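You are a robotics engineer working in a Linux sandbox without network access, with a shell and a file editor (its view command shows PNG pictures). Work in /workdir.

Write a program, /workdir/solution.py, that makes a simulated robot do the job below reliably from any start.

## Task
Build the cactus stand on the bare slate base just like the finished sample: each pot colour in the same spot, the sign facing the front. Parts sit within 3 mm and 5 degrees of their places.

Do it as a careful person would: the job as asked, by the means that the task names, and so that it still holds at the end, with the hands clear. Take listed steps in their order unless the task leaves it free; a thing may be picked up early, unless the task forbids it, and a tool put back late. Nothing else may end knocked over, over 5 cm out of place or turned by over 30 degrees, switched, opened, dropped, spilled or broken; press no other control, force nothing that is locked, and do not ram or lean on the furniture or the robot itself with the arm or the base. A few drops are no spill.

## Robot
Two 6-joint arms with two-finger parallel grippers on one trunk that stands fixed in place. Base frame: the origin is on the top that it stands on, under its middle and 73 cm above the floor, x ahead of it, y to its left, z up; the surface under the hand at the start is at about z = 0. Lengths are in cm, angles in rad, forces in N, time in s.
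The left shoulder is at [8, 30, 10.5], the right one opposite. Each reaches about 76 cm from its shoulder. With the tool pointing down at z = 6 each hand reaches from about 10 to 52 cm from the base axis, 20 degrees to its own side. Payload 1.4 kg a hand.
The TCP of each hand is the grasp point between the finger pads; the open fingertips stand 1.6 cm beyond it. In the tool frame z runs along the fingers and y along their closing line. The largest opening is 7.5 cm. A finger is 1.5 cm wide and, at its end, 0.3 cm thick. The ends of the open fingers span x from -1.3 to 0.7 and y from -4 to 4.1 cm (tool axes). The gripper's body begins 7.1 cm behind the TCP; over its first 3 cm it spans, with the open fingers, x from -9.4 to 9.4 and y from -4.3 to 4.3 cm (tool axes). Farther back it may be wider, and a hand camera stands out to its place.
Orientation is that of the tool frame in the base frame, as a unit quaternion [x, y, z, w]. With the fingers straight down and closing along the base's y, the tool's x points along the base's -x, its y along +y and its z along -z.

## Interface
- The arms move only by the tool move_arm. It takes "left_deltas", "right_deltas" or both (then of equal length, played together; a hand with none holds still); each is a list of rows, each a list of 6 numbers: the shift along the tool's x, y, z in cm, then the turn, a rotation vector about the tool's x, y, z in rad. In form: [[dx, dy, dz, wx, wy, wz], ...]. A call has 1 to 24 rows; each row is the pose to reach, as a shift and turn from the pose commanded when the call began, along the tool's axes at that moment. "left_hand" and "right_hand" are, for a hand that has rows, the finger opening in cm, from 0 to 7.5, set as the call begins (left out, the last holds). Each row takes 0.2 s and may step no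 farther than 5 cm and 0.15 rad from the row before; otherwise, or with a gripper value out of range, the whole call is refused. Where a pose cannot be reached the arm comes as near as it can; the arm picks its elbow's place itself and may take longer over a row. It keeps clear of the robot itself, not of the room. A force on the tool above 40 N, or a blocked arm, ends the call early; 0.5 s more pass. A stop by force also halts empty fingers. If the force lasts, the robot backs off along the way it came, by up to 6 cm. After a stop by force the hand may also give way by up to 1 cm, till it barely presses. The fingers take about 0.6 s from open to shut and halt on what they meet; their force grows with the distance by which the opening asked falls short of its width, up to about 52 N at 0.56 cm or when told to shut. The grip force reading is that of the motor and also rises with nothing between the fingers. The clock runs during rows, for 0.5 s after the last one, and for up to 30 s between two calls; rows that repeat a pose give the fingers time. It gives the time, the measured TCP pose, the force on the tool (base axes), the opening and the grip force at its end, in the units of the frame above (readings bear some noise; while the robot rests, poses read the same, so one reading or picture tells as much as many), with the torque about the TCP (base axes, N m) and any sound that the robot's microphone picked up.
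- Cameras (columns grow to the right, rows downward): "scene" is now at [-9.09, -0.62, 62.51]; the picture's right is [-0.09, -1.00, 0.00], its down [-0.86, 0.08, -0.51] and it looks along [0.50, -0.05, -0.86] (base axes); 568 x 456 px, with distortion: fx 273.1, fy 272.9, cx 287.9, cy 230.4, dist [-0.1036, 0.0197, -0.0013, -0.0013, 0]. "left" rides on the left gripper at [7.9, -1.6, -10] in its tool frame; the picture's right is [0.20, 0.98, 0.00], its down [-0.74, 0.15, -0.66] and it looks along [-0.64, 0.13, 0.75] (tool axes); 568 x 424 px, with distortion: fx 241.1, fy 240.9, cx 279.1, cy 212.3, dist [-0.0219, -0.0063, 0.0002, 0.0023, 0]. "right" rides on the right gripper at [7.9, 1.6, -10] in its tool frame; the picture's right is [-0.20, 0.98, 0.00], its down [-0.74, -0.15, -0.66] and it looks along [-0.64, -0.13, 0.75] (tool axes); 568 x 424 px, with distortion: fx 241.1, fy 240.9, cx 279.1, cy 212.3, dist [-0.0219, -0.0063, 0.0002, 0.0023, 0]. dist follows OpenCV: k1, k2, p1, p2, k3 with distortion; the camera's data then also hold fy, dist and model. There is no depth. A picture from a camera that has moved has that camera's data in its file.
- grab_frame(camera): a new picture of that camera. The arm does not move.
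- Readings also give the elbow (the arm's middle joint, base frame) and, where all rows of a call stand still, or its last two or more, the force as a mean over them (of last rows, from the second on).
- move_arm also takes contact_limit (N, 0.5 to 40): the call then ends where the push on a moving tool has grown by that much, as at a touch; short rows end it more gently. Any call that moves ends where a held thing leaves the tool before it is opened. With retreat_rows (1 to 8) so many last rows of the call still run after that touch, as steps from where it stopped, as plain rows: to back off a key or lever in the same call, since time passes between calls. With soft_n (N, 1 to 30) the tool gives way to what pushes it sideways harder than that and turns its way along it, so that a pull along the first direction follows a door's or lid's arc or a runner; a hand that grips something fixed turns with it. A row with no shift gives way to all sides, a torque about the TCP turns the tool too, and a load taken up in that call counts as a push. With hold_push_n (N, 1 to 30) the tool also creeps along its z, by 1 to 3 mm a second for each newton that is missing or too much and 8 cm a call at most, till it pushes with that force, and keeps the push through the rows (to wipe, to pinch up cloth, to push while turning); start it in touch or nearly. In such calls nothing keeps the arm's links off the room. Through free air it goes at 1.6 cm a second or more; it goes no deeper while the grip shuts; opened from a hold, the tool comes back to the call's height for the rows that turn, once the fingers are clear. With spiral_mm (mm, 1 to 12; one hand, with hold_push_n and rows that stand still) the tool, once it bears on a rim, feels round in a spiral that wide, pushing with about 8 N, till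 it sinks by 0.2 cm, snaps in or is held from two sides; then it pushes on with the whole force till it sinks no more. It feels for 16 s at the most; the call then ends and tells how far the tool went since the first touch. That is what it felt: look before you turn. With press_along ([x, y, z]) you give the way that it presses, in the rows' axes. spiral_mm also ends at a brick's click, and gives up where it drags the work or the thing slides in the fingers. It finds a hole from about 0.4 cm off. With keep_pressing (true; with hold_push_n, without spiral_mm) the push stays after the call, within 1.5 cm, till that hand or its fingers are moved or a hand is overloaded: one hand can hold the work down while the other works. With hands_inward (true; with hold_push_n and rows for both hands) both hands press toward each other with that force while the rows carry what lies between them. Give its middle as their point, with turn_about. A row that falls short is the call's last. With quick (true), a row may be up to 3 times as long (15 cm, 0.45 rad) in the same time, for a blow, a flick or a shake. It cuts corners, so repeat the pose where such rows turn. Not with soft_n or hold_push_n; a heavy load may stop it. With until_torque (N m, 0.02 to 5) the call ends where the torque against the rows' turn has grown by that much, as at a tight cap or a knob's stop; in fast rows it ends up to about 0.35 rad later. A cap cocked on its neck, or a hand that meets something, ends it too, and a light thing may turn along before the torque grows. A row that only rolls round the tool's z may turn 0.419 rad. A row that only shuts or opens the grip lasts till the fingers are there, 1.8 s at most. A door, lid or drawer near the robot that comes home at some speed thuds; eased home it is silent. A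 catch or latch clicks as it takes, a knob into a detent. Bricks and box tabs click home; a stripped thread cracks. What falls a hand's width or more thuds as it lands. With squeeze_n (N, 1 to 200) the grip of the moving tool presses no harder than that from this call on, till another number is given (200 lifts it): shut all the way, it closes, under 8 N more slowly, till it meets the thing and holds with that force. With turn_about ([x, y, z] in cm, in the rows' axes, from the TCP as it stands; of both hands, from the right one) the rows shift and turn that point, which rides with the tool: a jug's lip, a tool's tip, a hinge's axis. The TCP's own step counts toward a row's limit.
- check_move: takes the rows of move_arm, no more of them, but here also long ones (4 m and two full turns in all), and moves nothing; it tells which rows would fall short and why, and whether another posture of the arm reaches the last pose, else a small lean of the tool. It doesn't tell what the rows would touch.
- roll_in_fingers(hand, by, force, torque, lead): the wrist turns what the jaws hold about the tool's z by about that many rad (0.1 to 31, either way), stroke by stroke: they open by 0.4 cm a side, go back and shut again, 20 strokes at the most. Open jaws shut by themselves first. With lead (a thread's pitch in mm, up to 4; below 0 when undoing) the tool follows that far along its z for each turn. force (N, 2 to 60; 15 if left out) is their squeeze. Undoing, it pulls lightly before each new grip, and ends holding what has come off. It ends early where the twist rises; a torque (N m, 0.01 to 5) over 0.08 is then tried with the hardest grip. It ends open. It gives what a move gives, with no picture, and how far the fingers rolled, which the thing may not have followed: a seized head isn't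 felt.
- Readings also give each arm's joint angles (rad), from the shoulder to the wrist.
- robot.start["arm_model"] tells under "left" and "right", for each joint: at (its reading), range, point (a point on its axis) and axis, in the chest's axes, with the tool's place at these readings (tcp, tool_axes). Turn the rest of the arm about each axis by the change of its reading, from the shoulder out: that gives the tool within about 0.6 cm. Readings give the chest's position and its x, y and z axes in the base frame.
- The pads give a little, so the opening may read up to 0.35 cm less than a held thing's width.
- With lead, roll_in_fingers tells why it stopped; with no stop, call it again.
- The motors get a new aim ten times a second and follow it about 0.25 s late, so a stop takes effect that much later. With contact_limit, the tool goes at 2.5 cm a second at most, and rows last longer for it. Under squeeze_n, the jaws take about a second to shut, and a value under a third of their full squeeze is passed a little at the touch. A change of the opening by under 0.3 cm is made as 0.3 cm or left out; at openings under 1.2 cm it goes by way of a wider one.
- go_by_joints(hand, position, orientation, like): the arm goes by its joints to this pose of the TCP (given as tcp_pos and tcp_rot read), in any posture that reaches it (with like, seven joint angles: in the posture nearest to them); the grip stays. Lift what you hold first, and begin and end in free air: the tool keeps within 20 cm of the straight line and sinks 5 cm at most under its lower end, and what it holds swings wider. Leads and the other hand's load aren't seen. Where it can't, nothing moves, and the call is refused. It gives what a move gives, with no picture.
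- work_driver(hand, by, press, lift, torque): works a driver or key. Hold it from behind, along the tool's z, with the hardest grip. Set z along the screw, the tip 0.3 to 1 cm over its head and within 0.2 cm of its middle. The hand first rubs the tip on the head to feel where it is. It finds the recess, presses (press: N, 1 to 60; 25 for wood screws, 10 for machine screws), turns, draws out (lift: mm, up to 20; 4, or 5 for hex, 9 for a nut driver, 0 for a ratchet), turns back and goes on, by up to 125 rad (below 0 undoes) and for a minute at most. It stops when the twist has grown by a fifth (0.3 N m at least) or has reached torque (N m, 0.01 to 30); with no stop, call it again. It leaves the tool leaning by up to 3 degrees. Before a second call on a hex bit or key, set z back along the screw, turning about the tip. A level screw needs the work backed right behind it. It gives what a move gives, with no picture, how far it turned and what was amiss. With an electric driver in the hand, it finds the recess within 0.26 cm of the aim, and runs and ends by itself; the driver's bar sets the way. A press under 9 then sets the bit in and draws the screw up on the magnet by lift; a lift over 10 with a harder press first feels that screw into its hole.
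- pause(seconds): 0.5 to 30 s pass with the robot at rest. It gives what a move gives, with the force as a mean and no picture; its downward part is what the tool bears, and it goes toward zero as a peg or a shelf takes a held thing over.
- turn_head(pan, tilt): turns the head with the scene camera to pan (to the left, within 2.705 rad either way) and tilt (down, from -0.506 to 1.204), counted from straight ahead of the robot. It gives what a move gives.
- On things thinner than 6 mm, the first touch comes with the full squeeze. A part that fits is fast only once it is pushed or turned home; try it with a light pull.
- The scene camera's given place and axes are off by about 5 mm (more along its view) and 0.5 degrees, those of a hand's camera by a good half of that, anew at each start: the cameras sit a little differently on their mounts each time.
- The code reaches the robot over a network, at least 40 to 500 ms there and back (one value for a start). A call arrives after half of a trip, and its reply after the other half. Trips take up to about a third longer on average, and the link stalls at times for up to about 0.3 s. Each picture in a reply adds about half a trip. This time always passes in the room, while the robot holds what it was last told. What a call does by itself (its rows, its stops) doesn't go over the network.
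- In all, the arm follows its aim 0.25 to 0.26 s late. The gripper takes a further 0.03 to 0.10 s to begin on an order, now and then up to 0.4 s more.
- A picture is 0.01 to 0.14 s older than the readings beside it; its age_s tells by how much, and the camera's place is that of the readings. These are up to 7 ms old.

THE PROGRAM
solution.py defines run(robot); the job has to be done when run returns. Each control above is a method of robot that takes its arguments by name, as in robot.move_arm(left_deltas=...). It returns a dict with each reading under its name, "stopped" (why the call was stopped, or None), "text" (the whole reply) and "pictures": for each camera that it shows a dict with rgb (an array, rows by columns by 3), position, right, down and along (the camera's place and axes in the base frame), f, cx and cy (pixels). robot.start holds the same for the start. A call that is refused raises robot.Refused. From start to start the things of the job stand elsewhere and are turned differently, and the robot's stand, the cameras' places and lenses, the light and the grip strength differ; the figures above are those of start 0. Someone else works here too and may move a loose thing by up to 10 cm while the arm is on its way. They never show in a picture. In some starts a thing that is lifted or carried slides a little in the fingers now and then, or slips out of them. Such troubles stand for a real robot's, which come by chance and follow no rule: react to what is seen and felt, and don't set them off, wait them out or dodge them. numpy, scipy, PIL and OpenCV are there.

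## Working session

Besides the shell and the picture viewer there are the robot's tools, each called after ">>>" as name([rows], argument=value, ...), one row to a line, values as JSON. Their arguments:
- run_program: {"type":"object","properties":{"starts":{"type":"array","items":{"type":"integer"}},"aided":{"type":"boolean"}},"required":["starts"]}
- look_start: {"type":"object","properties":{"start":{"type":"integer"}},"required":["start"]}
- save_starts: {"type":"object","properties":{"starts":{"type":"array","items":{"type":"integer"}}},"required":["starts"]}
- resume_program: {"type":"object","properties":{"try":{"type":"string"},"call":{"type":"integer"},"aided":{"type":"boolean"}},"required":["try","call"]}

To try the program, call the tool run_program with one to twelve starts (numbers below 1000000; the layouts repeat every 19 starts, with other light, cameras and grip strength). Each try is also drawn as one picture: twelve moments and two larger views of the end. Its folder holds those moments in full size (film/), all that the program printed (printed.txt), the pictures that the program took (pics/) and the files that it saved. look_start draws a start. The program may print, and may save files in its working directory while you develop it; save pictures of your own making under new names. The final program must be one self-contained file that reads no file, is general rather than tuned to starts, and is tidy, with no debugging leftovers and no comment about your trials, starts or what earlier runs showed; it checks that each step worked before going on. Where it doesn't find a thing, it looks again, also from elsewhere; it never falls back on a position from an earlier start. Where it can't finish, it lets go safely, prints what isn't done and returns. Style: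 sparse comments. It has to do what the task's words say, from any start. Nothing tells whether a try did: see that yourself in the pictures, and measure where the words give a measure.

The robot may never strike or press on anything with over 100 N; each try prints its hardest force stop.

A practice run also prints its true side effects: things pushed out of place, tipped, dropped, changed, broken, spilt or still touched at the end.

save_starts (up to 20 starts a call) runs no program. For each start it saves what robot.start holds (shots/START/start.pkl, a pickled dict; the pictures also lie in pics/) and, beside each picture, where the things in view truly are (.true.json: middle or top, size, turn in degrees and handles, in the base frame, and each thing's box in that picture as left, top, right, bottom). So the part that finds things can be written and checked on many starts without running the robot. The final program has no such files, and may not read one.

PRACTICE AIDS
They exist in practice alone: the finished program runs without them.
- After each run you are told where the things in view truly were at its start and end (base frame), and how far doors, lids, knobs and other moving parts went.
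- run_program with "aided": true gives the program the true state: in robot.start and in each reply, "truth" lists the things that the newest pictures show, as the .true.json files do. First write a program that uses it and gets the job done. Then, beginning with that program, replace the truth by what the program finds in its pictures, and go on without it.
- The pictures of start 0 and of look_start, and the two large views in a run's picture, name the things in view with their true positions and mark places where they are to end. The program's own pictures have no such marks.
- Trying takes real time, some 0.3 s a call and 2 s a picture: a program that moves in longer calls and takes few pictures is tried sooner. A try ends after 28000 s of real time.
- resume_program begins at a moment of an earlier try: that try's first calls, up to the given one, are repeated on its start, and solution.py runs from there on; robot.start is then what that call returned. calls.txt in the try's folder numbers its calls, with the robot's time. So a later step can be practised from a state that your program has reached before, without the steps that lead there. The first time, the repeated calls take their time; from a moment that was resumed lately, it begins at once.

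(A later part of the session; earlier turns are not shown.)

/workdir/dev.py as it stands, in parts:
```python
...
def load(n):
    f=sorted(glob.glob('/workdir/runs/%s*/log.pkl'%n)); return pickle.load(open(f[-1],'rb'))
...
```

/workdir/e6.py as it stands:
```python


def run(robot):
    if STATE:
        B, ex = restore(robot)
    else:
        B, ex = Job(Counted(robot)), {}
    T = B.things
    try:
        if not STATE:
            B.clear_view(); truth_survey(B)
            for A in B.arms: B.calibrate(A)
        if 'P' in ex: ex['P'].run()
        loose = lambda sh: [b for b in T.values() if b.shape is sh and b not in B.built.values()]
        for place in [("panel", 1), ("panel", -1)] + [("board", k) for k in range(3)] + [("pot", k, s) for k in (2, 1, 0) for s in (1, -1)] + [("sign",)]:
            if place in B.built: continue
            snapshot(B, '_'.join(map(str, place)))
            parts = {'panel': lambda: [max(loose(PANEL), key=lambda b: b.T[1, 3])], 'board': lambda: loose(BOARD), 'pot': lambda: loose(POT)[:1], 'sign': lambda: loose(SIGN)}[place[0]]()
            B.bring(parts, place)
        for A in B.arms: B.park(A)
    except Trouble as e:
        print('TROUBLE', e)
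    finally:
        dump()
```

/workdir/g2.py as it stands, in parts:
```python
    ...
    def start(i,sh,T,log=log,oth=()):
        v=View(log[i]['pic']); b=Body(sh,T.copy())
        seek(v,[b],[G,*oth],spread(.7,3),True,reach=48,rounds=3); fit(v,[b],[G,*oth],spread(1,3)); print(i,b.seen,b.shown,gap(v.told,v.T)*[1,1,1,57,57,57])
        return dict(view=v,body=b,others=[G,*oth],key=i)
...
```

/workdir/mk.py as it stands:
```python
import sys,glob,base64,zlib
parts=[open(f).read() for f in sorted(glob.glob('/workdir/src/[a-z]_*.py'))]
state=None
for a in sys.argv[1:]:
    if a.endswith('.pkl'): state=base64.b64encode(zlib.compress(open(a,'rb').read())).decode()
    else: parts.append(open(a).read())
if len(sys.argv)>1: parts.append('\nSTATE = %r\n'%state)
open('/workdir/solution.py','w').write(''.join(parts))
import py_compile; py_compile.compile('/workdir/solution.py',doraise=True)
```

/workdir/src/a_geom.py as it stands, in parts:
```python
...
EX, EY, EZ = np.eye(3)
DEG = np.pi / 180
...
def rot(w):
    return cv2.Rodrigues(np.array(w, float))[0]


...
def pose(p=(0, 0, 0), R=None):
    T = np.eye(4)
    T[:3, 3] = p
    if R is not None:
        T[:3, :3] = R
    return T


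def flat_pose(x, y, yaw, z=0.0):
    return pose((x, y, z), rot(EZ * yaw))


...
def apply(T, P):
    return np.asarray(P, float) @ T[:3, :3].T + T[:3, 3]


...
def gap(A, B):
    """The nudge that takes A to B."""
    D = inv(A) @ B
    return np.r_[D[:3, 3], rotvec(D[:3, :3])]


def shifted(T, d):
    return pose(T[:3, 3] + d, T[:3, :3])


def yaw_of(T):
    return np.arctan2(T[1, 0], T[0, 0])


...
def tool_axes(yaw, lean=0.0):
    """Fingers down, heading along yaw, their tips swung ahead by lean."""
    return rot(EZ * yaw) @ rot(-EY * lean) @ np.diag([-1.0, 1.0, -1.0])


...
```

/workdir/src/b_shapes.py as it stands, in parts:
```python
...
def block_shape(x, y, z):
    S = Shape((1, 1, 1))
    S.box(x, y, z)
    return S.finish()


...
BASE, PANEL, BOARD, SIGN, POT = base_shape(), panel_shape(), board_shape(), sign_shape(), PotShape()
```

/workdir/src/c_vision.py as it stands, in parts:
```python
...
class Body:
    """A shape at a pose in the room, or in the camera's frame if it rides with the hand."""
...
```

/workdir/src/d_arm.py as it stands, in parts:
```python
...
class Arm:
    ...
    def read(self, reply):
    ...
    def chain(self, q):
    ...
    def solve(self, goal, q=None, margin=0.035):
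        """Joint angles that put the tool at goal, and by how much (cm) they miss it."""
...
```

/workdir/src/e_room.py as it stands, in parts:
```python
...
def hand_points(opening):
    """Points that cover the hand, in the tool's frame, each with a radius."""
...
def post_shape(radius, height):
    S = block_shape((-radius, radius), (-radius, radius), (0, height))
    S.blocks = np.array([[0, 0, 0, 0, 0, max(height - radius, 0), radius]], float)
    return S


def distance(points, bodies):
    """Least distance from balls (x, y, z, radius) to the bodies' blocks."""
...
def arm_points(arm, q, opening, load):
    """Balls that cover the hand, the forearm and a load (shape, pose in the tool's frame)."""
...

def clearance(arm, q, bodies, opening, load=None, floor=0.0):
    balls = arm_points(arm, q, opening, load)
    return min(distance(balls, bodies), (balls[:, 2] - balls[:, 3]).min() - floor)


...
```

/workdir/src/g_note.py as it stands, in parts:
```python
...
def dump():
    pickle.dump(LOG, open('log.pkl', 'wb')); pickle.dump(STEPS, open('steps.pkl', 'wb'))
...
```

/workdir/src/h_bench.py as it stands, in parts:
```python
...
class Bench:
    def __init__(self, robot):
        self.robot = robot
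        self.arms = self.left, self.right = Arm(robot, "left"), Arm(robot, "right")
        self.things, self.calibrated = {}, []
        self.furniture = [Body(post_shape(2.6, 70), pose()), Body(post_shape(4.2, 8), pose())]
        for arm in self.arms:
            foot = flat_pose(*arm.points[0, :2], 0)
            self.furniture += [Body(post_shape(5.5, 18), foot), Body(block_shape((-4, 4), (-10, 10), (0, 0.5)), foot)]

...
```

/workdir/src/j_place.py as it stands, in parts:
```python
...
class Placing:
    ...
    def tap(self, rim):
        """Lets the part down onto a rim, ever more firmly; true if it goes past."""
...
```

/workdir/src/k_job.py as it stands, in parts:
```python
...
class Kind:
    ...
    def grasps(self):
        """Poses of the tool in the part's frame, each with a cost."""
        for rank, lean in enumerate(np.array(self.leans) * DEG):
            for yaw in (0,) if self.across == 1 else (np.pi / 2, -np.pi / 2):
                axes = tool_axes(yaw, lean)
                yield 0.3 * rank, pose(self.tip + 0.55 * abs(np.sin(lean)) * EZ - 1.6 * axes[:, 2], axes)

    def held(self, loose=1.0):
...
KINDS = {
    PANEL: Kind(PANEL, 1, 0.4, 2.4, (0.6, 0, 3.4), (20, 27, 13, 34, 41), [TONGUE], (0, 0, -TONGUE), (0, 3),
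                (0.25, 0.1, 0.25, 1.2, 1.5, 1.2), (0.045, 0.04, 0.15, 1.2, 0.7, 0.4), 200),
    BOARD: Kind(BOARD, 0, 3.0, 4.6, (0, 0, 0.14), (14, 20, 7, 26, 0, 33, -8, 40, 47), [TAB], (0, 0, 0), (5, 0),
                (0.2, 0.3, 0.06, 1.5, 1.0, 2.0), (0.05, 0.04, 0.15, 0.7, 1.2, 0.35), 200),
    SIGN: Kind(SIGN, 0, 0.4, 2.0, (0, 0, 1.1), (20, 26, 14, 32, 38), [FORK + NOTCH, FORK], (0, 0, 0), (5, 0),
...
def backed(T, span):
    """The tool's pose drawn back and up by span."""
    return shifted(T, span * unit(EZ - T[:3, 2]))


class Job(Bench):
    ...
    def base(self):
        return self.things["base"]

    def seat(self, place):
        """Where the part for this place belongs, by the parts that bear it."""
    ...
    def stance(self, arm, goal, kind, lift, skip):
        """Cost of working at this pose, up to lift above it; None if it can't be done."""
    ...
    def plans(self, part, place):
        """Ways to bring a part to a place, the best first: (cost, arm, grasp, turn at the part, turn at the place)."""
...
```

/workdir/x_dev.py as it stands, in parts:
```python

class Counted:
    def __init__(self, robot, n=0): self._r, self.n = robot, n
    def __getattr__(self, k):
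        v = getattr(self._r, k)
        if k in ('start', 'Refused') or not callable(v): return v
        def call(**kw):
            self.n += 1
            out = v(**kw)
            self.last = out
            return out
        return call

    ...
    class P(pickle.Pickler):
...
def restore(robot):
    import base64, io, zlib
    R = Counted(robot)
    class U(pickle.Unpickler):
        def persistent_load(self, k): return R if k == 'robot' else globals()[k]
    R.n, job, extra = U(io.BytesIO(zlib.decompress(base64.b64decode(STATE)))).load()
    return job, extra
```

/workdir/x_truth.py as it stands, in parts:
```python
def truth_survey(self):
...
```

View /workdir/runs/019_start0/film.png

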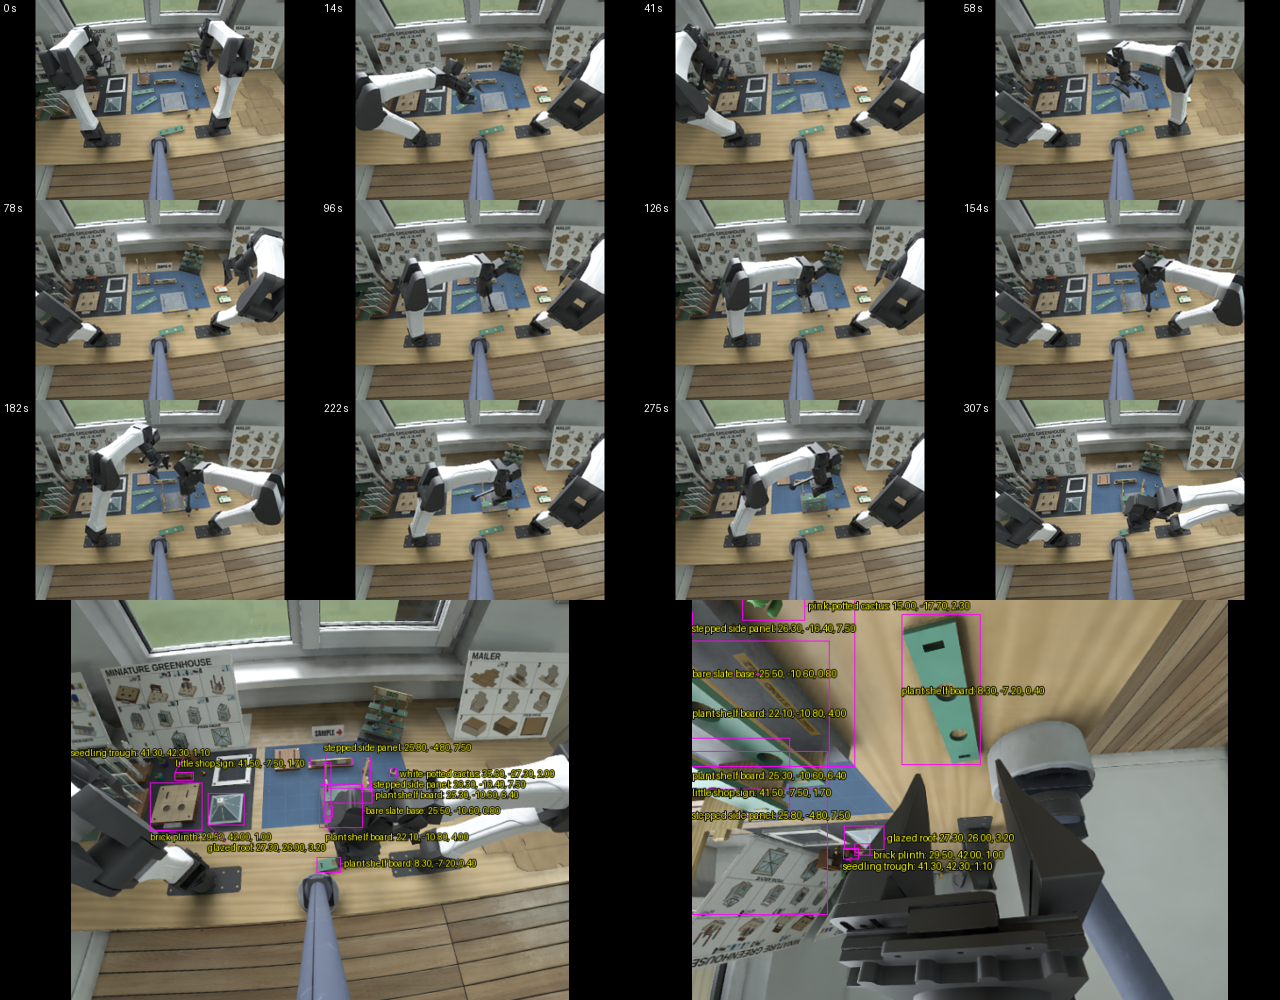

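```bash
cd /workdir
cat > e7.py <<'E'


def run(robot):
    job, ex = restore(robot); arm = job.right; part = job.things['board 0']; kind = KINDS[BOARD]
    print(arm.limits.T)
    def check(arm, qs):
        o = arm.chain(arm.aim)[0]; t = time.time()
        r = robot.check_move(**{arm.name + '_deltas': [gap(o, arm.chain(q)[0]).tolist() for q in qs]})
        return r
    first = True
    for arm in job.arms:
      for turn in (0, np.pi):
        for c, grasp in list(kind.grasps())[::2]:
            goal = part.T @ flat_pose(0, 0, turn) @ grasp
            q, off = arm.solve(goal)
            if off > .1: continue
            up = arm.solve(shifted(goal, [6, 0, 14]), q)[0]
            r = check(arm, [up, arm.solve(backed(goal, 4), q)[0], q])
            if first: print({k: v for k, v in r.items() if k != 'text'}); first = False
            print(arm.name, round(turn), round(np.arcsin(grasp[1, 2]) / DEG), q, job.stance(arm, goal, kind, 1, [part]), r['text'][:330].replace('\n', ' | '))
E
python mk.py x_dev.py e7.py runs/019_start0/snap_199_board_2.pkl
```

```text
(no output)
```

>>> resume_program(try="019_start0", call=199)

```text
start 0: the program ran to its end; ended at 277 s after 18 calls; force stops 0; side effects: none; picture: runs/020_start0/film.png
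truly, at the start (base frame, cm): bare slate base middle [25.5, -10.6, 0.8], turned -88.0 degrees; stepped side panel middle [44.8, 9.5, 7.2], turned -90.0 degrees; stepped side panel middle [44.8, 4.5, 7.2], turned -90.0 degrees; plant shelf board middle [8.3, -7.2, 0.4], turned 98.0 degrees; plant shelf board middle [26.4, 5.5, 0.4], turned -59.0 degrees; plant shelf board middle [34.9, 7.5, 0.4], turned -84.0 degrees; red-potted cactus middle [19.4, -23.7, 1.5], turned -116.0 degrees; pink-potted cactus middle [15.0, -17.7, 2.3], turned -87.0 degrees; yellow-potted cactus middle [28.0, -26.0, 1.7], turned -133.0 degrees; blue-potted cactus middle [30.2, -30.9, 1.5], turned -61.0 degrees; black-potted cactus middle [37.3, -18.5, 2.3], turned -165.0 degrees; white-potted cactus middle [35.6, -27.3, 2.0], turned -75.0 degrees; little shop sign middle [41.5, -7.5, 1.7], turned -90.0 degrees; white eaves frame middle [42.3, 25.5, 0.4], turned -90.0 degrees; gold finial middle [41.6, 35.5, 1.3], turned 90.0 degrees; glazed roof middle [27.3, 26.0, 3.2], turned -90.0 degrees
truly, at the end (base frame, cm): bare slate base middle [25.5, -10.6, 0.8], turned -88.0 degrees; stepped side panel middle [25.8, -4.8, 7.5], turned -88.0 degrees; stepped side panel middle [26.3, -16.4, 7.5], turned -88.0 degrees; plant shelf board middle [8.3, -7.2, 0.4], turned 98.0 degrees; plant shelf board middle [22.1, -10.8, 4.0], turned -88.0 degrees; plant shelf board middle [25.3, -10.6, 6.4], turned -88.0 degrees; red-potted cactus middle [19.4, -23.7, 1.5], turned -116.0 degrees; pink-potted cactus middle [15.0, -17.7, 2.3], turned -87.0 degrees; yellow-potted cactus middle [28.0, -26.0, 1.7], turned -133.0 degrees; blue-potted cactus middle [30.2, -30.9, 1.5], turned -61.0 degrees;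 black-potted cactus middle [37.3, -18.5, 2.3], turned -165.0 degrees; white-potted cactus middle [35.6, -27.3, 2.0], turned -75.0 degrees; little shop sign middle [41.5, -7.5, 1.7], turned -90.0 degrees; green cactus kit middle [24.3, -43.0, 0.9], turned -88.0 degrees; brown mailer left inner wall middle [10.8, -51.6, 0.2], turned to 0.0 degrees (shut 90.0, open 0.0); orange crate kit middle [32.3, -43.0, 0.9], turned -88.0 degrees
truly, parts that move: brown mailer left inner wall turns from 90 (shut) to 0 (open) degrees: 0 at the start, 0 to 0 on the way, 0 at the end
is at the shoulder); short by 27.8 cm and 1.85 rad; no clear posture reaches the last pose from here; it does with the tool turned by [-0.209, 0.157, 0.052] rad about the base axes)
right 3 20 [ 1.5  -0.26  2.47  0.54  1.48 -0.19] 4.96930170120143e-06 right hand would fall short: row 1, 2, 3 (row 1: the arm would meet the other arm; short by 13.3 cm and 0.89 rad; another posture of the arm reaches the last pose)
right 3 7 [ 1.53 -0.03  2.27  0.73  1.53 -0.17] 2.903410026575515 right hand would fall short: row 1, 2, 3 (row 1: joint 4 at its end (1 is at the shoulder); short by 29.4 cm and 1.955 rad; no clear posture reaches the last pose from here; it does with the tool turned by [-0.035, 0.262, 0.052] rad about the base axes)
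right 3 26 [ 1.48 -0.37  2.57  0.45  1.45 -0.2 ] 0.18874112771142745 right hand would fall short: row 1, 2, 3 (row 1: the arm would meet the other arm; short by 11.0 cm and 0.75 rad; another posture of the arm reaches the last pose)
right 3 0 [ 1.55  0.09  2.16  0.84  1.55 -0.15] None right hand would fall short: row 1, 2, 3 (row 1: joint 4 at its end (1 is at the shoulder); short by 30.4 cm and 2.007 rad; no clear posture reaches the last pose from here; it does with the tool turned by [-0.035, 0.262, 0.017] rad about the base axes)
right 3 33 [ 1.45 -0.5   2.68  0.36  1.41 -0.21] None right hand would fall short: row 1, 2, 3 (row 1: the arm would meet the other arm; short by 8.5 cm and 0.559 rad; no clear posture reaches the last pose from here; it does with the tool turned by [-0.157, -0.175, -0.105] rad about the base axes)
right 3 -8 [ 1.56  0.23  2.04  0.97  1.57 -0.14] None right hand would fall short: row 1, 2, 3 (row 1: joint 4 at its end (1 is at the shoulder); short by 31.0 cm and 2.042 rad; no clear posture reaches the last pose from here; it does with the tool turned by [0.157, 0.209, -0.017] rad about the base axes)
right 3 40 [ 1.41 -0.63  2.79  0.26  1.36 -0.22] None right hand would fall short: row 1, 2, 3 (row 1: joint 4 at its end (1 is at the shoulder); short by 25.7 cm and 1.763 rad; no clear posture reaches the last pose from here; it does with the tool turned by [-0.262, -0.035, 0.0] rad about the base axes)
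right 3 47 [ 1.36 -0.77  2.89  0.18  1.3  -0.23] None right hand would fall short: row 1, 2, 3 (row 1: joint 4 at its end (1 is at the shoulder); short by 26.9 cm and 1.868 rad; no clear posture reaches the last pose from here; it does with the tool turned by [0.052, -0.332, -0.401] rad about the base axes)
```

```bash
cd /workdir && python - <<'E'
exec(open('/workdir/dev.py').read())
L=load('019'); aim=L[148]['aim'].tolist()
open('e7.py','w').write('''

def run(robot):
    job, ex = restore(robot); arm = job.right; part = job.things['board 0']; kind = KINDS[BOARD]
    arm.read(robot.start); arm.aim = np.array(%r)
    print(arm.limits.T, file=OUT)
    o = arm.chain(arm.aim)[0]; first = True
    for lean in (7, 14, 20, 26):
        for d in ((0, 0, 0), (2, 0, 0), (4, 0, 0), (0, 2, 0), (0, -2, 0)):
            axes = tool_axes(np.pi / 2, lean * DEG)
            goal = shifted(flat_pose(8.4, -7.4, 8 * DEG) @ pose((0, 0, 1.8), axes), d)
            q = arm.solve(goal, arm.q)[0]
            r = robot.check_move(right_deltas=[gap(o, arm.chain(q)[0]).tolist()])
            if first: print({k: v for k, v in r.items()}, file=OUT); first = False
            print(lean, d, q, r['text'][22:200], file=OUT, flush=True)
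'''%aim)
E
python mk.py x_dev.py e7.py runs/019_start0/snap_199_board_2.pkl
```

```text
(no output)
```

>>> resume_program(try="019_start0", call=205)

```text
start 0: the program ran to its end; ended at 294 s after 20 calls; force stops 0; side effects: none; picture: runs/021_start0/film.png
truly, at the start (base frame, cm): bare slate base middle [25.5, -10.6, 0.8], turned -88.0 degrees; stepped side panel middle [44.8, 9.5, 7.2], turned -90.0 degrees; stepped side panel middle [44.8, 4.5, 7.2], turned -90.0 degrees; plant shelf board middle [8.3, -7.2, 0.4], turned 98.0 degrees; plant shelf board middle [26.4, 5.5, 0.4], turned -59.0 degrees; plant shelf board middle [34.9, 7.5, 0.4], turned -84.0 degrees; red-potted cactus middle [19.4, -23.7, 1.5], turned -116.0 degrees; pink-potted cactus middle [15.0, -17.7, 2.3], turned -87.0 degrees; yellow-potted cactus middle [28.0, -26.0, 1.7], turned -133.0 degrees; blue-potted cactus middle [30.2, -30.9, 1.5], turned -61.0 degrees; black-potted cactus middle [37.3, -18.5, 2.3], turned -165.0 degrees; white-potted cactus middle [35.6, -27.3, 2.0], turned -75.0 degrees; little shop sign middle [41.5, -7.5, 1.7], turned -90.0 degrees; white eaves frame middle [42.3, 25.5, 0.4], turned -90.0 degrees; gold finial middle [41.6, 35.5, 1.3], turned 90.0 degrees; glazed roof middle [27.3, 26.0, 3.2], turned -90.0 degrees
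truly, at the end (base frame, cm): bare slate base middle [25.5, -10.6, 0.8], turned -88.0 degrees; stepped side panel middle [25.8, -4.8, 7.5], turned -88.0 degrees; stepped side panel middle [26.3, -16.4, 7.5], turned -88.0 degrees; plant shelf board middle [8.3, -7.2, 0.4], turned 98.0 degrees; plant shelf board middle [22.1, -10.8, 4.0], turned -88.0 degrees; plant shelf board middle [25.3, -10.6, 6.4], turned -88.0 degrees; red-potted cactus middle [19.4, -23.7, 1.5], turned -116.0 degrees; pink-potted cactus middle [15.0, -17.7, 2.3], turned -87.0 degrees; yellow-potted cactus middle [28.0, -26.0, 1.7], turned -133.0 degrees; blue-potted cactus middle [30.2, -30.9, 1.5], turned -61.0 degrees; black-potted cactus middle [37.3, -18.5, 2.3], turned -165.0 degrees; white-potted cactus middle [35.6, -27.3, 2.0], turned -75.0 degrees; little shop sign middle [41.5, -7.5, 1.7], turned -90.0 degrees; brick plinth middle [29.5, 42.0, 1.0], turned -90.0 degrees; glazed roof middle [27.3, 26.0, 3.2], turned -90.0 degrees; seedling trough middle [41.3, 42.3, 1.1], turned -90.0 degrees
truly, parts that move: brown mailer left inner wall turns from 90 (shut) to 0 (open) degrees: 0 at the start, 0 to 0 on the way, 0 at the end
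```

```bash
cd /workdir && cat runs/021*/log.txt
```

```text
[[-2.58 -1.54  0.03 -1.54  0.03 -2.06]
 [ 3.02  2.06  3.05  1.54  3.11  2.06]]
{'stopped': None, 'text': "right hand would fall short: row 1 (row 1: the arm would meet the robot's body; short by 1.9 cm and 0.14 rad; no clear posture reaches the last pose from here; it does with the tool turned by [0.157, 0.209, 0.035] rad about the base axes)", 'right hand would fall short': "row 1 (row 1: the arm would meet the robot's body; short by 1.9 cm and 0.14 rad; no clear posture reaches the last pose from here; it does with the tool turned by [0.157, 0.209, 0.035] rad about the base axes)", 'pictures': {}}
7 (0, 0, 0) [ 1.53 -0.03  2.27  0.73  1.53 -0.17] short: row 1 (row 1: the arm would meet the robot's body; short by 1.9 cm and 0.14 rad; no clear posture reaches the last pose from here; it does with the tool turned by [0.157, 
7 (2, 0, 0) [ 1.45 -0.03  2.27  0.74  1.52 -0.25] short: row 1 (row 1: the arm would meet the robot's body; short by 0.9 cm and 0.052 rad; another posture of the arm reaches the last pose)
7 (4, 0, 0) [ 1.37 -0.01  2.25  0.74  1.51 -0.33] 
7 (0, 2, 0) [ 1.53  0.04  2.2   0.73  1.53 -0.17] short: row 1 (row 1: the arm would meet the robot's body; short by 3.0 cm and 0.157 rad; no clear posture reaches the last pose from here; it does with the tool turned by [0.314,
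7 (0, -2, 0) [ 1.53 -0.11  2.34  0.74  1.53 -0.17] short: row 1 (row 1: the arm would meet the robot's body; short by 1.7 cm and 0.122 rad; no clear posture reaches the last pose from here; it does with the tool turned by [-0.035
14 (0, 0, 0) [ 1.52 -0.15  2.38  0.63  1.51 -0.18] short: row 1 (row 1: the arm would meet the robot's body; short by 1.6 cm and 0.052 rad; no clear posture reaches the last pose from here; it does with the tool turned by [-0.035
14 (2, 0, 0) [ 1.43 -0.14  2.37  0.63  1.49 -0.26] 
14 (4, 0, 0) [ 1.34 -0.12  2.35  0.63  1.47 -0.35] 
14 (0, 2, 0) [ 1.52 -0.07  2.31  0.62  1.51 -0.18] short: row 1 (row 1: the arm would meet the robot's body; short by 2.7 cm and 0.052 rad; no clear posture reaches the last pose from here; it does with the tool turned by [0.314,
14 (0, -2, 0) [ 1.51 -0.23  2.44  0.65  1.5  -0.19] short: row 1 (row 1: the arm would meet the robot's body; short by 0.9 cm and 0.017 rad; no clear posture reaches the last pose from here; it does with the tool turned by [-0.035
20 (0, 0, 0) [ 1.5  -0.25  2.47  0.53  1.48 -0.19] short: row 1 (row 1: the arm would meet the robot's body; short by 1.1 cm and 0.017 rad; no clear posture reaches the last pose from here; it does with the tool turned by [-0.035
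20 (2, 0, 0) [ 1.4  -0.23  2.46  0.54  1.45 -0.28] 
20 (4, 0, 0) [ 1.31 -0.21  2.44  0.55  1.42 -0.36] 
20 (0, 2, 0) [ 1.5  -0.16  2.4   0.51  1.48 -0.18] short: row 1 (row 1: the arm would meet the robot's body; short by 2.3 cm and 0.017 rad; no clear posture reaches the last pose from here; it does with the tool turned by [-0.07,
20 (0, -2, 0) [ 1.49 -0.34  2.53  0.56  1.48 -0.2 ] 
26 (0, 0, 0) [ 1.48 -0.35  2.55  0.44  1.45 -0.2 ] 
26 (2, 0, 0) [ 1.38 -0.33  2.54  0.45  1.41 -0.29] 
26 (4, 0, 0) [ 1.28 -0.3   2.52  0.46  1.37 -0.38] 
26 (0, 2, 0) [ 1.49 -0.26  2.49  0.41  1.46 -0.19] short: row 1 (row 1: the arm would meet the robot's body; short by 1.5 cm and 0.052 rad; no clear posture reaches the last pose from here; it does with the tool turned by [-0.052
26 (0, -2, 0) [ 1.47 -0.44  2.61  0.49  1.45 -0.21] 
```

```bash
cd /workdir && cat >> dev.py <<'E'
def unsnap(f):
    class U(pickle.Unpickler):
        def persistent_load(self,k): return None if k=='robot' else globals()[k]
    return U(open(sorted(glob.glob('/workdir/runs/'+f))[-1],'rb')).load()[1:]
E
cat > t3.py <<'E'
exec(open('/workdir/dev.py').read())
job,ex=unsnap('019*/snap_199*'); arm=job.right
res={7:[1.9,.9,0,3,1.7],14:[1.6,0,0,2.7,.9],20:[1.1,0,0,2.3,0],26:[0,0,0,1.5,0]}
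for lean in res:
    for d,s in zip(((0, 0, 0), (2, 0, 0), (4, 0, 0), (0, 2, 0), (0, -2, 0)),res[lean]):
        goal = shifted(flat_pose(8.4, -7.4, 8 * DEG) @ pose((0, 0, 1.8), tool_axes(np.pi / 2, lean * DEG)), d)
        q=arm.solve(goal)[0]; T=arm.chain(q)[0]; H=hand_points(4.6); P=apply(T,H[:,:3]); r=np.hypot(P[:,0],P[:,1])-H[:,3]
        print(lean,d,s,*['%.1f'%np.min(r[(P[:,2]>a)&(P[:,2]<=a+2)],initial=20) for a in range(0,18,2)],P[r.argmin()],H[r.argmin()])
E
python t3.py; python - <<'E'
import json,numpy as np
for s in range(19):
    d=json.load(open(f'/workdir/shots/{s}/pics/000_scene.true.json'))['things']
    print(s,[(t['centre'][:2],t['yaw']) for t in d if 'shelf' in t['name']],[t['centre'][:2] for t in d if 'bare' in t['name']])
E
```

```text
7 (0, 0, 0) 1.9 6.4 5.2 3.6 2.5 1.6 1.5 1.9 20.0 7.5 [ 1.445 -0.165 10.076] [-8.   4.8 -6.8  0. ]
7 (2, 0, 0) 0.9 8.0 6.8 5.4 4.3 3.6 3.5 3.9 20.0 8.9 [ 3.517 -0.156 10.047] [-8.   4.8 -6.8  0. ]
7 (4, 0, 0) 0 9.7 8.6 7.3 6.0 5.7 5.6 5.9 20.0 10.5 [ 5.588 -0.152 10.019] [-8.   4.8 -6.8  0. ]
7 (0, 2, 0) 3 5.1 4.0 2.7 1.9 1.7 2.1 2.1 20.0 6.1 [ 1.69  -0.072  9.652] [-6.027  4.8   -6.685  0.   ]
7 (0, -2, 0) 1.7 8.0 6.8 5.2 4.1 2.9 1.9 2.1 20.0 9.1 [ 1.897 -0.916 10.857] [-9.3  4.2 -7.4  0.2]
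14 (0, 0, 0) 1.6 6.5 5.6 4.4 3.4 2.3 1.9 1.9 2.1 9.0 [ 2.059 -0.034 11.922] [-9.3  4.2 -7.4  0.2]
14 (2, 0, 0) 0 8.0 7.2 6.0 5.0 4.1 3.9 4.0 4.1 10.3 [ 3.674 -1.169 10.947] [-8.   4.8 -6.8  0. ]
14 (4, 0, 0) 0 9.7 9.0 7.8 6.9 6.1 5.9 6.0 6.2 11.8 [ 5.748 -1.167 10.916] [-8.   4.8 -6.8  0. ]
14 (0, 2, 0) 2.7 5.1 4.4 3.2 2.3 1.7 1.7 2.4 2.1 7.5 [1.687 0.376 9.924] [-7.25   4.755 -5.9    0.   ]
14 (0, -2, 0) 0.9 8.1 7.2 6.0 5.1 4.0 2.7 2.9 3.3 10.7 [ 2.067 -2.036 11.899] [-9.3  4.2 -7.4  0.2]
20 (0, 0, 0) 1.1 6.7 5.8 5.0 4.2 3.2 2.8 2.3 2.7 10.4 [ 2.216 -1.09  12.701] [-9.3  4.2 -7.4  0.2]
20 (2, 0, 0) 0 8.2 7.3 6.6 5.7 4.7 4.4 4.2 4.5 11.6 [ 4.288 -1.085 12.67 ] [-9.3  4.2 -7.4  0.2]
20 (4, 0, 0) 0 9.9 9.1 8.4 7.5 6.6 6.3 6.3 6.5 13.0 [ 6.358 -1.085 12.639] [-9.3  4.2 -7.4  0.2]
20 (0, 2, 0) 2.3 5.3 4.5 3.7 2.9 2.0 1.7 2.1 2.1 8.7 [ 1.735 -0.128 11.674] [-8.   4.8 -6.8  0. ]
20 (0, -2, 0) 0 8.4 7.4 6.7 5.9 5.0 4.5 3.6 4.2 12.1 [ 2.225 -3.093 12.679] [-9.3  4.2 -7.4  0.2]
26 (0, 0, 0) 0 6.7 6.1 5.6 4.9 4.1 3.8 3.1 3.4 20.0 [ 2.382 -2.225 13.366] [-9.3  4.2 -7.4  0.2]
26 (2, 0, 0) 0 8.2 7.7 7.1 6.2 5.4 5.2 4.8 5.0 20.0 [ 4.454 -2.221 13.332] [-9.3  4.2 -7.4  0.2]
26 (4, 0, 0) 0 9.9 9.4 8.9 7.9 7.2 6.9 6.7 6.9 20.0 [ 6.524 -2.222 13.296] [-9.3  4.2 -7.4  0.2]
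26 (0, 2, 0) 1.5 5.3 4.8 4.2 3.5 2.6 2.3 2.2 2.3 20.0 [ 2.373 -0.223 13.389] [-9.3  4.2 -7.4  0.2]
26 (0, -2, 0) 0 8.3 7.8 7.2 6.5 5.9 5.6 4.7 5.1 20.0 [ 2.392 -4.229 13.346] [-9.3  4.2 -7.4  0.2]
0 [([8.3, -7.2], 98.0), ([26.4, 5.5], -59.0), ([34.9, 7.5], -84.0)] [[25.5, -10.6]]
1 [([12.4, 6.2], 10.0), ([24.4, 11.6], -76.0), ([31.7, 10.4], -97.0)] [[27.7, -10.4]]
2 [([13.7, -12.2], 118.0), ([19.2, 8.7], 24.0), ([35.2, 8.5], 81.0)] [[31.4, -9.5]]
3 [([8.9, 9.6], -85.0), ([14.0, -14.9], 121.0), ([29.5, 4.9], 25.0)] [[29.0, -9.6]]
4 [([15.7, -2.6], 83.0), ([28.4, 16.8], -101.0), ([35.5, 12.1], -94.0)] [[28.7, -5.8]]
5 [([9.1, -7.2], -81.0), ([24.2, 5.8], -73.0), ([33.9, 5.7], -104.0)] [[29.6, -11.2]]
6 [([10.2, 7.8], -8.0), ([13.6, -8.8], 74.0), ([44.0, 14.5], -175.0)] [[31.0, -8.4]]
7 [([13.9, 6.2], 106.0), ([23.7, 12.3], -72.0), ([44.6, 14.5], 11.0)] [[30.6, -9.1]]
8 [([13.3, 14.0], 178.0), ([17.3, -5.7], -101.0), ([29.6, 10.9], -146.0)] [[30.1, -5.9]]
9 [([13.4, 10.2], -111.0), ([24.0, 11.1], -63.0), ([13.9, -14.9], 146.0)] [[29.5, -7.9]]
10 [([10.5, -14.9], 119.0), ([13.8, -2.3], -3.0), ([24.1, 8.6], 79.0)] [[29.6, -8.3]]
11 [([25.7, 6.2], 61.0), ([35.0, 9.6], 94.0), ([12.7, -2.7], 127.0)] [[31.5, -10.8]]
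12 [([13.4, 0.7], 24.0), ([25.9, 11.3], -75.0), ([35.2, 6.8], -85.0)] [[30.6, -10.1]]
13 [([59.2, 5.5], 117.0), ([10.4, 1.8], -102.0), ([31.1, 5.9], -115.0)] [[30.0, -14.4]]
14 [([23.7, 7.4], -93.0), ([33.1, 10.6], -116.0), ([11.1, 0.3], -105.0)] [[27.3, -10.6]]
15 [([21.9, 11.8], 106.0), ([12.6, -12.1], 159.0), ([31.5, 7.2], -85.0)] [[31.7, -9.1]]
16 [([12.5, 2.6], -66.0), ([23.2, 4.3], -98.0), ([36.1, 4.4], -90.0)] [[29.0, -16.0]]
17 [([9.9, 0.0], 109.0), ([26.8, 0.5], -114.0), ([34.4, -1.9], -87.0)] [[27.8, -20.9]]
18 [([20.3, 12.1], 40.0), ([12.5, -2.0], -123.0), ([32.5, 8.1], -98.0)] [[30.3, -8.9]]
```

```bash
cd /workdir && python - <<'E'
p='/workdir/x_dev.py'; s=open(p).read()
s=s.replace("""            out = v(**kw)
""","""            t = time.time(); out = v(**kw); w = WALL.setdefault(k, [0, 0]); w[0] += 1; w[1] += time.time() - t
""")
s=s.replace("class Counted:","WALL = {}; T0 = time.time()\nclass Counted:")
s+='''
def timing(): print('wall %d cpu %d' % (time.time() - T0, time.process_time()), {k: (n, round(t)) for k, (n, t) in WALL.items()})
'''
open(p,'w').write(s)
s=open('e6.py').read().replace("        dump()","        dump(); timing()"); open('e6.py','w').write(s)

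p='/workdir/src/e_room.py'; s=open(p).read()
s=s.replace('''def clearance(arm, q, bodies, opening, load=None, floor=0.0):
    balls = arm_points(arm, q, opening, load)
    return min(distance(balls, bodies), (balls[:, 2] - balls[:, 3]).min() - floor)
''','''def pole_room(arm, q, opening):
    """Room to the zone round its leaning pole that the robot keeps its hands out of."""
    balls = hand_points(round(opening, 1))
    P = apply(arm.chain(q)[0], balls[:, :3])
    return (np.hypot(P[:, 0] + 0.145 * P[:, 2], P[:, 1]) - balls[:, 3]).min() - 5.3


def clearance(arm, q, bodies, opening, load=None, floor=0.0):
    balls = arm_points(arm, q, opening, load)
    return min(distance(balls, bodies), (balls[:, 2] - balls[:, 3]).min() - floor, pole_room(arm, q, opening))
''')
open(p,'w').write(s)
p='/workdir/src/h_bench.py'; s=open(p).read()
s=s.replace("[Body(post_shape(2.6, 70), pose()), Body(post_shape(4.2, 8), pose())]","[Body(post_shape(2.3, 70), pose(R=rot(-0.145 * EY))), Body(post_shape(4.5, 5), pose())]")
open(p,'w').write(s)
p='/workdir/src/k_job.py'; s=open(p).read()
s=s.replace('''                yield 0.3 * rank, pose(self.tip + 0.55 * abs(np.sin(lean)) * EZ - 1.6 * axes[:, 2], axes)
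''','''                for aside in (0, 1.8, -1.8) if self.shape is BOARD else (0,):
                    tip = self.tip + aside * EY + 0.55 * abs(np.sin(lean)) * EZ
                    yield 0.3 * rank + 0.6 * abs(aside), pose(tip - 1.6 * axes[:, 2], axes)
''')
open(p,'w').write(s)
E
cat > p1.py <<'E'
exec(open('/workdir/dev.py').read())
import json
exec(open('/workdir/x_truth.py').read())
class R:
    def __init__(s,k):
        s.start=pickle.load(open(f'/workdir/shots/{k}/start.pkl','rb')); s.start['truth']=json.load(open(f'/workdir/shots/{k}/pics/000_scene.true.json'))['things']
    def grab_frame(s,camera): return s.start
if __name__=='__main__':
  for k in map(int,sys.argv[1:]):
    B=Job(R(k)); truth_survey(B); T=B.things; t=time.time(); out=[]
    for t_ in B.robot.start['truth']:
        if not any(w in t_['name'] for w in ('slate','panel','shelf','sign','potted','sample')):
            x,y,z=t_['size']; T[t_['name']]=Body(block_shape((-x/2,x/2),(-y/2,y/2),(0,z)),flat_pose(*t_['centre'][:2],t_['yaw']*DEG))
    loose = lambda sh: [b for b in T.values() if b.shape is sh and b not in B.built.values()]
    for place in [("panel", 1), ("panel", -1)] + [("board", k) for k in range(3)] + [("pot", k, s) for k in (2, 1, 0) for s in (1, -1)] + [("sign",)]:
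        parts = {'panel': lambda: [max(loose(PANEL), key=lambda b: b.T[1, 3])], 'board': lambda: loose(BOARD), 'pot': lambda: loose(POT)[:1], 'sign': lambda: loose(SIGN)}[place[0]]()
        if not parts: continue
        ps=[(B.plans(p,place)[:1],p) for p in parts]; ok=[(a[0],p) for a,p in ps if a]
        if ok:
            (c,arm,g,at,turn),p=max(ok,key=lambda a:a[0][0]); out.append('%s%s %.1f/%d'%(place[0][:2],arm.name[0],c,round(np.arccos(-g[2,2])/DEG))+'!'*(len(ps)-len(ok)))
        else: p=parts[0]; out.append(place[0][:2]+' NONE '+str(p.T[:2,3].round()))
        p.T=B.seat(place); B.built[place]=p
    print(k,round(time.time()-t),'|'.join(out),flush=True)
E
export OMP_NUM_THREADS=1 OPENBLAS_NUM_THREADS=1; (python p1.py 0 1 2 3 4 5 6 7 8 9 > tmp/p1a.txt 2>&1 &) ; timeout 560 python p1.py 10 11 12 13 14 15 16 17 18; cat tmp/p1a.txt
```

```text
10 16 pal 0.5/20|par 0.8/27|bor 0.5/14|bor 2.1/14|bor 0.5/14|por 2.4/24|por 2.4/24|por 2.4/24|por 2.1/24|por 2.1/24|por 2.4/24|sir 1.7/20
11 13 pal 0.5/20|par 0.8/27|bol 0.5/14|bol 2.3/14|bor 0.5/14|pol 2.2/24|po NONE [ 14. -27.]|pol 2.1/24|po NONE [ 42. -23.]|por 3.2/24|por 2.4/24|sil 4.7/38
12 14 pal 0.5/20|par 0.8/27|bol 0.5/14|bol 2.1/14|bor 0.5/14|pol 2.2/24|por 2.6/24|pol 2.1/24|por 2.4/24|po NONE [ 42. -18.]|por 3.9/29|sir 2.7/20
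13 15 pal 0.5/20|par 0.5/20|bol 2.7/40|bor 2.1/14|bor 0.5/14|por 2.8/24|por 2.6/24|por 2.5/24|por 2.1/24|por 4.0/29|por 2.1/24|sir 1.7/20
14 17 pal 0.5/20|par 0.8/27|bol 0.5/14|bol 2.1/14|bor 0.5/14|pol 2.1/24|po NONE [ 14. -28.]|por 2.9/24|por 2.1/24|por 2.2/24|por 2.1/24|sir 1.7/20
15 14 pal 0.5/20|par 0.8/27|bol 0.5/14|bor 2.1/14|bol 0.9/20|pol 2.3/24|por 2.8/24|por 2.1/24|por 2.4/24|por 2.7/24|por 2.1/24|si NONE [42. -8.]
16 11 pal 0.5/20|par 0.5/20|bor 0.5/14|bor 2.1/14|bor 0.5/14|por 2.6/24|por 2.6/24|por 2.1/24|por 2.4/24|por 2.1/24|sir 1.7/20
17 11 par 0.5/20|par 0.5/20|bor 2.1/20|bol 3.6/33|bor 0.5/14|por 3.8/24|por 2.4/24|por 2.1/24|por 2.6/24|por 2.1/24|si NONE [ 42. -18.]
18 12 pal 0.5/20|par 0.8/27|bol 0.5/14|bol 2.1/14|bol 0.8/20|por 2.6/24|por 2.6/24|por 2.4/24|por 2.4/24|pol 2.1/24|por 2.1/24|sil 2.6/32
0 13 pal 0.5/20|par 0.8/27|bor 2.1/26|bol 2.1/14|bol 0.6/14|pol 2.3/24|pol 2.5/24|por 2.1/24|por 2.1/24|por 2.4/24|por 2.1/24|sir 1.7/20
1 15 pal 0.5/20|par 0.8/27|bol 0.5/14|bor 2.1/14|bor 0.5/14|pol 2.1/24|pol 2.5/24|por 2.1/24|por 2.6/24|por 2.1/24|por 2.1/24|sir 1.7/20
2 14 pal 0.5/20|par 0.8/27|bor 0.5/14|bol 2.1/14|bol 1.7/20|pol 2.1/24|po NONE [ 16. -28.]|por 2.4/24|por 2.4/24|por 2.1/24|por 2.1/24|sir 4.2/38
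3 14 pal 0.5/20|par 0.8/27|bol 0.5/14|bol 2.1/14|bor 0.5/14|por 2.4/24|pol 4.0/29|por 3.7/29|por 2.4/24|por 2.1/24|por 2.4/24|sir 1.7/20
4 14 pal 0.5/20|pal 0.5/20|bol 0.5/14|bol 2.1/14|bol 0.5/14|por 2.1/24|pol 2.1/24|pol 2.1/24|por 2.1/24|por 2.4/24|por 2.1/24|sir 1.7/20
5 14 pal 0.5/20|par 0.8/27|bor 1.8/20|bol 2.1/14|bol 1.1/20|pol 2.1/24|por 2.8/24|por 3.1/24|por 2.5/24|por 6.1/29|por 2.8/29|sil 2.9/38
6 14 pal 0.5/20|pal 0.8/27|bol 4.3/14|bor 2.4/20|bor 0.5/14|por 2.4/24|por 2.4/24|por 2.1/24|pol 2.1/24|por 2.2/24|por 2.1/24|sir 2.9/38
7 13 pal 0.5/20|par 0.8/27|bol 3.7/14|bol 2.1/14|bor 0.5/14|pol 2.1/24|por 2.6/24|por 2.4/24|por 2.4/24|por 2.1/24|por 2.1/24|sil 2.6/32
```

```bash
cd /workdir
cat tmp/p1a.txt | tail -2; python mk.py x_dev.py x_truth.py e6.py runs/019_start0/snap_199_board_2.pkl
```

```text
8 13 pal 0.5/20|pal 0.5/20|bol 0.5/14|bor 2.1/14|bol 0.5/14|pol 2.1/24|pol 2.7/24|por 2.2/24|pol 2.1/24|por 2.1/24|por 2.1/24|sir 1.7/20
9 12 pal 0.5/20|par 0.8/27|bol 0.5/14|bol 2.1/14|bol 0.5/14|pol 2.1/24|por 2.6/24|por 2.1/24|po NONE [ 37. -28.]|por 2.2/24|por 2.1/24|sir 1.8/20
```

>>> resume_program(try="019_start0", call=199)

```text
start 0: the program ran to its end; ended at 275 s after 0 calls; force stops 0; side effects: none; picture: runs/022_start0/film.png
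truly, at the start (base frame, cm): bare slate base middle [25.5, -10.6, 0.8], turned -88.0 degrees; stepped side panel middle [44.8, 9.5, 7.2], turned -90.0 degrees; stepped side panel middle [44.8, 4.5, 7.2], turned -90.0 degrees; plant shelf board middle [8.3, -7.2, 0.4], turned 98.0 degrees; plant shelf board middle [26.4, 5.5, 0.4], turned -59.0 degrees; plant shelf board middle [34.9, 7.5, 0.4], turned -84.0 degrees; red-potted cactus middle [19.4, -23.7, 1.5], turned -116.0 degrees; pink-potted cactus middle [15.0, -17.7, 2.3], turned -87.0 degrees; yellow-potted cactus middle [28.0, -26.0, 1.7], turned -133.0 degrees; blue-potted cactus middle [30.2, -30.9, 1.5], turned -61.0 degrees; black-potted cactus middle [37.3, -18.5, 2.3], turned -165.0 degrees; white-potted cactus middle [35.6, -27.3, 2.0], turned -75.0 degrees; little shop sign middle [41.5, -7.5, 1.7], turned -90.0 degrees; white eaves frame middle [42.3, 25.5, 0.4], turned -90.0 degrees; gold finial middle [41.6, 35.5, 1.3], turned 90.0 degrees; glazed roof middle [27.3, 26.0, 3.2], turned -90.0 degrees
truly, at the end (base frame, cm): bare slate base middle [25.5, -10.6, 0.8], turned -88.0 degrees; stepped side panel middle [25.8, -4.8, 7.5], turned -88.0 degrees; stepped side panel middle [26.3, -16.4, 7.5], turned -88.0 degrees; plant shelf board middle [8.3, -7.2, 0.4], turned 98.0 degrees; plant shelf board middle [22.1, -10.8, 4.0], turned -88.0 degrees; plant shelf board middle [25.3, -10.6, 6.4], turned -88.0 degrees; red-potted cactus middle [19.4, -23.7, 1.5], turned -116.0 degrees; pink-potted cactus middle [15.0, -17.7, 2.3], turned -87.0 degrees; yellow-potted cactus middle [28.0, -26.0, 1.7], turned -133.0 degrees; blue-potted cactus middle [30.2, -30.9, 1.5], turned -61.0 degrees;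 black-potted cactus middle [37.3, -18.5, 2.3], turned -165.0 degrees; white-potted cactus middle [35.6, -27.3, 2.0], turned -75.0 degrees; little shop sign middle [41.5, -7.5, 1.7], turned -90.0 degrees; green cactus kit middle [24.3, -43.0, 0.9], turned -88.0 degrees; brown mailer left inner wall middle [10.8, -51.6, 0.2], turned to 0.0 degrees (shut 90.0, open 0.0); orange crate kit middle [32.3, -43.0, 0.9], turned -88.0 degrees
truly, parts that move: brown mailer left inner wall turns from 90 (shut) to 0 (open) degrees: 0 at the start, 0 to 0 on the way, 0 at the end
TROUBLE no way to bring a part to ('board', 2)
wall 1 cpu 1 {}
```

```bash
cd /workdir; cat runs/022*/log.txt | grep -vE "^[0-9]+ (settle)" | cut -c1-130 | tail -70
```

```text
0 snapshot 199 board_2 
```

```bash
cd /workdir && cat > p2.py <<'E'
from p1 import *
for k in map(int,sys.argv[1:]):
    B=Job(R(k)); truth_survey(B); T=B.things
    loose = lambda sh: [b for b in T.values() if b.shape is sh and b not in B.built.values()]
    for place in [("panel", 1), ("panel", -1)] + [("board", k) for k in range(3)] + [("pot", k, s) for k in (2, 1, 0) for s in (1, -1)]:
        ps=loose({'panel':PANEL,'board':BOARD,'pot':POT}[place[0]])
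        if ps: p=ps[0]; p.T=B.seat(place); B.built[place]=p
    p=T['sign']; kind=KINDS[SIGN]; print(k,'base',B.base.T[:2,3],round(yaw_of(B.base.T)/DEG),'sign',p.T[:2,3],'sample',T['sample'].T[:2,3] if 'sample' in T else None)
    for arm in B.arms:
      for yaw in (-1,1):
        row=[]
        for lean in (0,10,20,30,38,46,54):
            s=''
            for W,lift in ((p.T,1),(B.seat(('sign',)),2.7)):
              for aside in (-3.5,0,3.5):
                axes=tool_axes(yaw*np.pi/2,lean*DEG); g=W@pose(kind.tip+aside*yaw*EY+.55*np.sin(lean*DEG)*EZ-1.6*axes[:,2],axes)
                q,off=arm.solve(g); q2,off2=arm.solve(shifted(g,lift*EZ),q)
                if max(off,off2)>.05: s+='-'
                else:
                    c={n:clearance(arm,q,[b],2.0,floor=-2) for n,b in T.items() if b is not p}; n=min(c,key=c.get)
                    s+='O' if c[n]>.3 else n[0].lower()
              s+=' '
            row.append('%d:%s'%(lean,s))
        print('  ',arm.name[0],yaw,'|'.join(row))
E
export OMP_NUM_THREADS=1 OPENBLAS_NUM_THREADS=1; python p2.py 15 17 11 2 5 0
```

```text
15 base [31.7 -9.1] 1 sign [41.5 -7.5] sample [ 49.8 -35.4]
   l -1 0:--- --- |10:p-- --- |20:pp- --- |30:ppp OO- |38:ppp OOO |46:ppp OOO |54:rrr OOO 
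   l 1 0:--- --- |10:--- --- |20:--- --- |30:--- --- |38:--- --- |46:--- --- |54:--- --- 
   r -1 0:--p --- |10:--- --- |20:--- --- |30:--- --- |38:--- --- |46:--- --- |54:--- --- 
   r 1 0:ppp --- |10:ppp --- |20:ppp OOO |30:ppp OOO |38:ppp OOO |46:spp OOO |54:spp OOO 
17 base [ 27.8 -20.9] -4 sign [ 41.5 -17.5] sample [ 46.8 -34.1]
   l -1 0:--- --- |10:--- --- |20:--- --- |30:O-- --- |38:OO- --- |46:OOO OO- |54:rrr OOO 
   l 1 0:--- --- |10:--- --- |20:--- --- |30:--- --- |38:--- --- |46:--- --- |54:--- --- 
   r -1 0:Oss --- |10:OOs --- |20:-Os --- |30:--O --- |38:--- --- |46:--- --- |54:--- --- 
   r 1 0:ssO --- |10:sss OOO |20:sss OOO |30:sss OOO |38:sss OOO |46:sss -OO |54:sss -OO 
11 base [ 31.5 -10.8] 6 sign [41.5 -7.5] sample [ 46.  -36.2]
   l -1 0:--- --- |10:p-- --- |20:pp- --- |30:ppp OO- |38:ppp OOO |46:Opp OOO |54:rrr OOO 
   l 1 0:--- --- |10:--- --- |20:--- --- |30:--- --- |38:--- --- |46:--- --- |54:--- --- 
   r -1 0:--p --- |10:--- --- |20:--- --- |30:--- --- |38:--- --- |46:--- --- |54:--- --- 
   r 1 0:ppp --- |10:ppp --- |20:ppp OOO |30:ppp OOO |38:ppp OOO |46:spp sOO |54:spb sOO 
2 base [31.4 -9.5] -6 sign [41.5 -7.5] sample None
   l -1 0:--- --- |10:p-- --- |20:pp- --- |30:ppp O-- |38:ppp OOO |46:ppp OOO |54:rrr OOO 
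   l 1 0:--- --- |10:--- --- |20:--- --- |30:--- --- |38:--- --- |46:--- --- |54:--- --- 
   r -1 0:--p --- |10:--- --- |20:--- --- |30:--- --- |38:--- --- |46:--- --- |54:--- --- 
   r 1 0:ppp --- |10:ppp O-- |20:ppp OOO |30:ppp OOO |38:ppp OOO |46:ppp OOO |54:ppp OOO 
5 base [ 29.6 -11.2] 0 sign [41.5 -7.5] sample [ 48.  -27.3]
   l -1 0:--- --- |10:O-- --- |20:OO- --- |30:OOO OO- |38:OOO OOO |46:OOO OOO |54:rrr OOO 
   l 1 0:--- --- |10:--- --- |20:--- --- |30:--- --- |38:--- --- |46:--- --- |54:--- --- 
   r -1 0:--s --- |10:--- --- |20:--- --- |30:--- --- |38:--- --- |46:--- --- |54:--- --- 
   r 1 0:ssO --- |10:ssO OO- |20:sss OOO |30:sss OOO |38:sss OOO |46:sss OOO |54:sss OOO 
0 base [ 25.5 -10.6] 2 sign [41.5 -7.5] sample None
   l -1 0:--- --- |10:O-- --- |20:OO- O-- |30:OOO OOO |38:OOO OOO |46:OOO OOO |54:rrr OOO 
   l 1 0:--- --- |10:--- --- |20:--- --- |30:--- --- |38:--- --- |46:--- --- |54:--- --- 
   r -1 0:--O --- |10:--- --- |20:--- --- |30:--- --- |38:--- --- |46:--- --- |54:--- --- 
   r 1 0:OOO --- |10:OOO OOO |20:OOO OOO |30:OOO OOO |38:OOO OOO |46:OOO OOO |54:OOO OOO 
```

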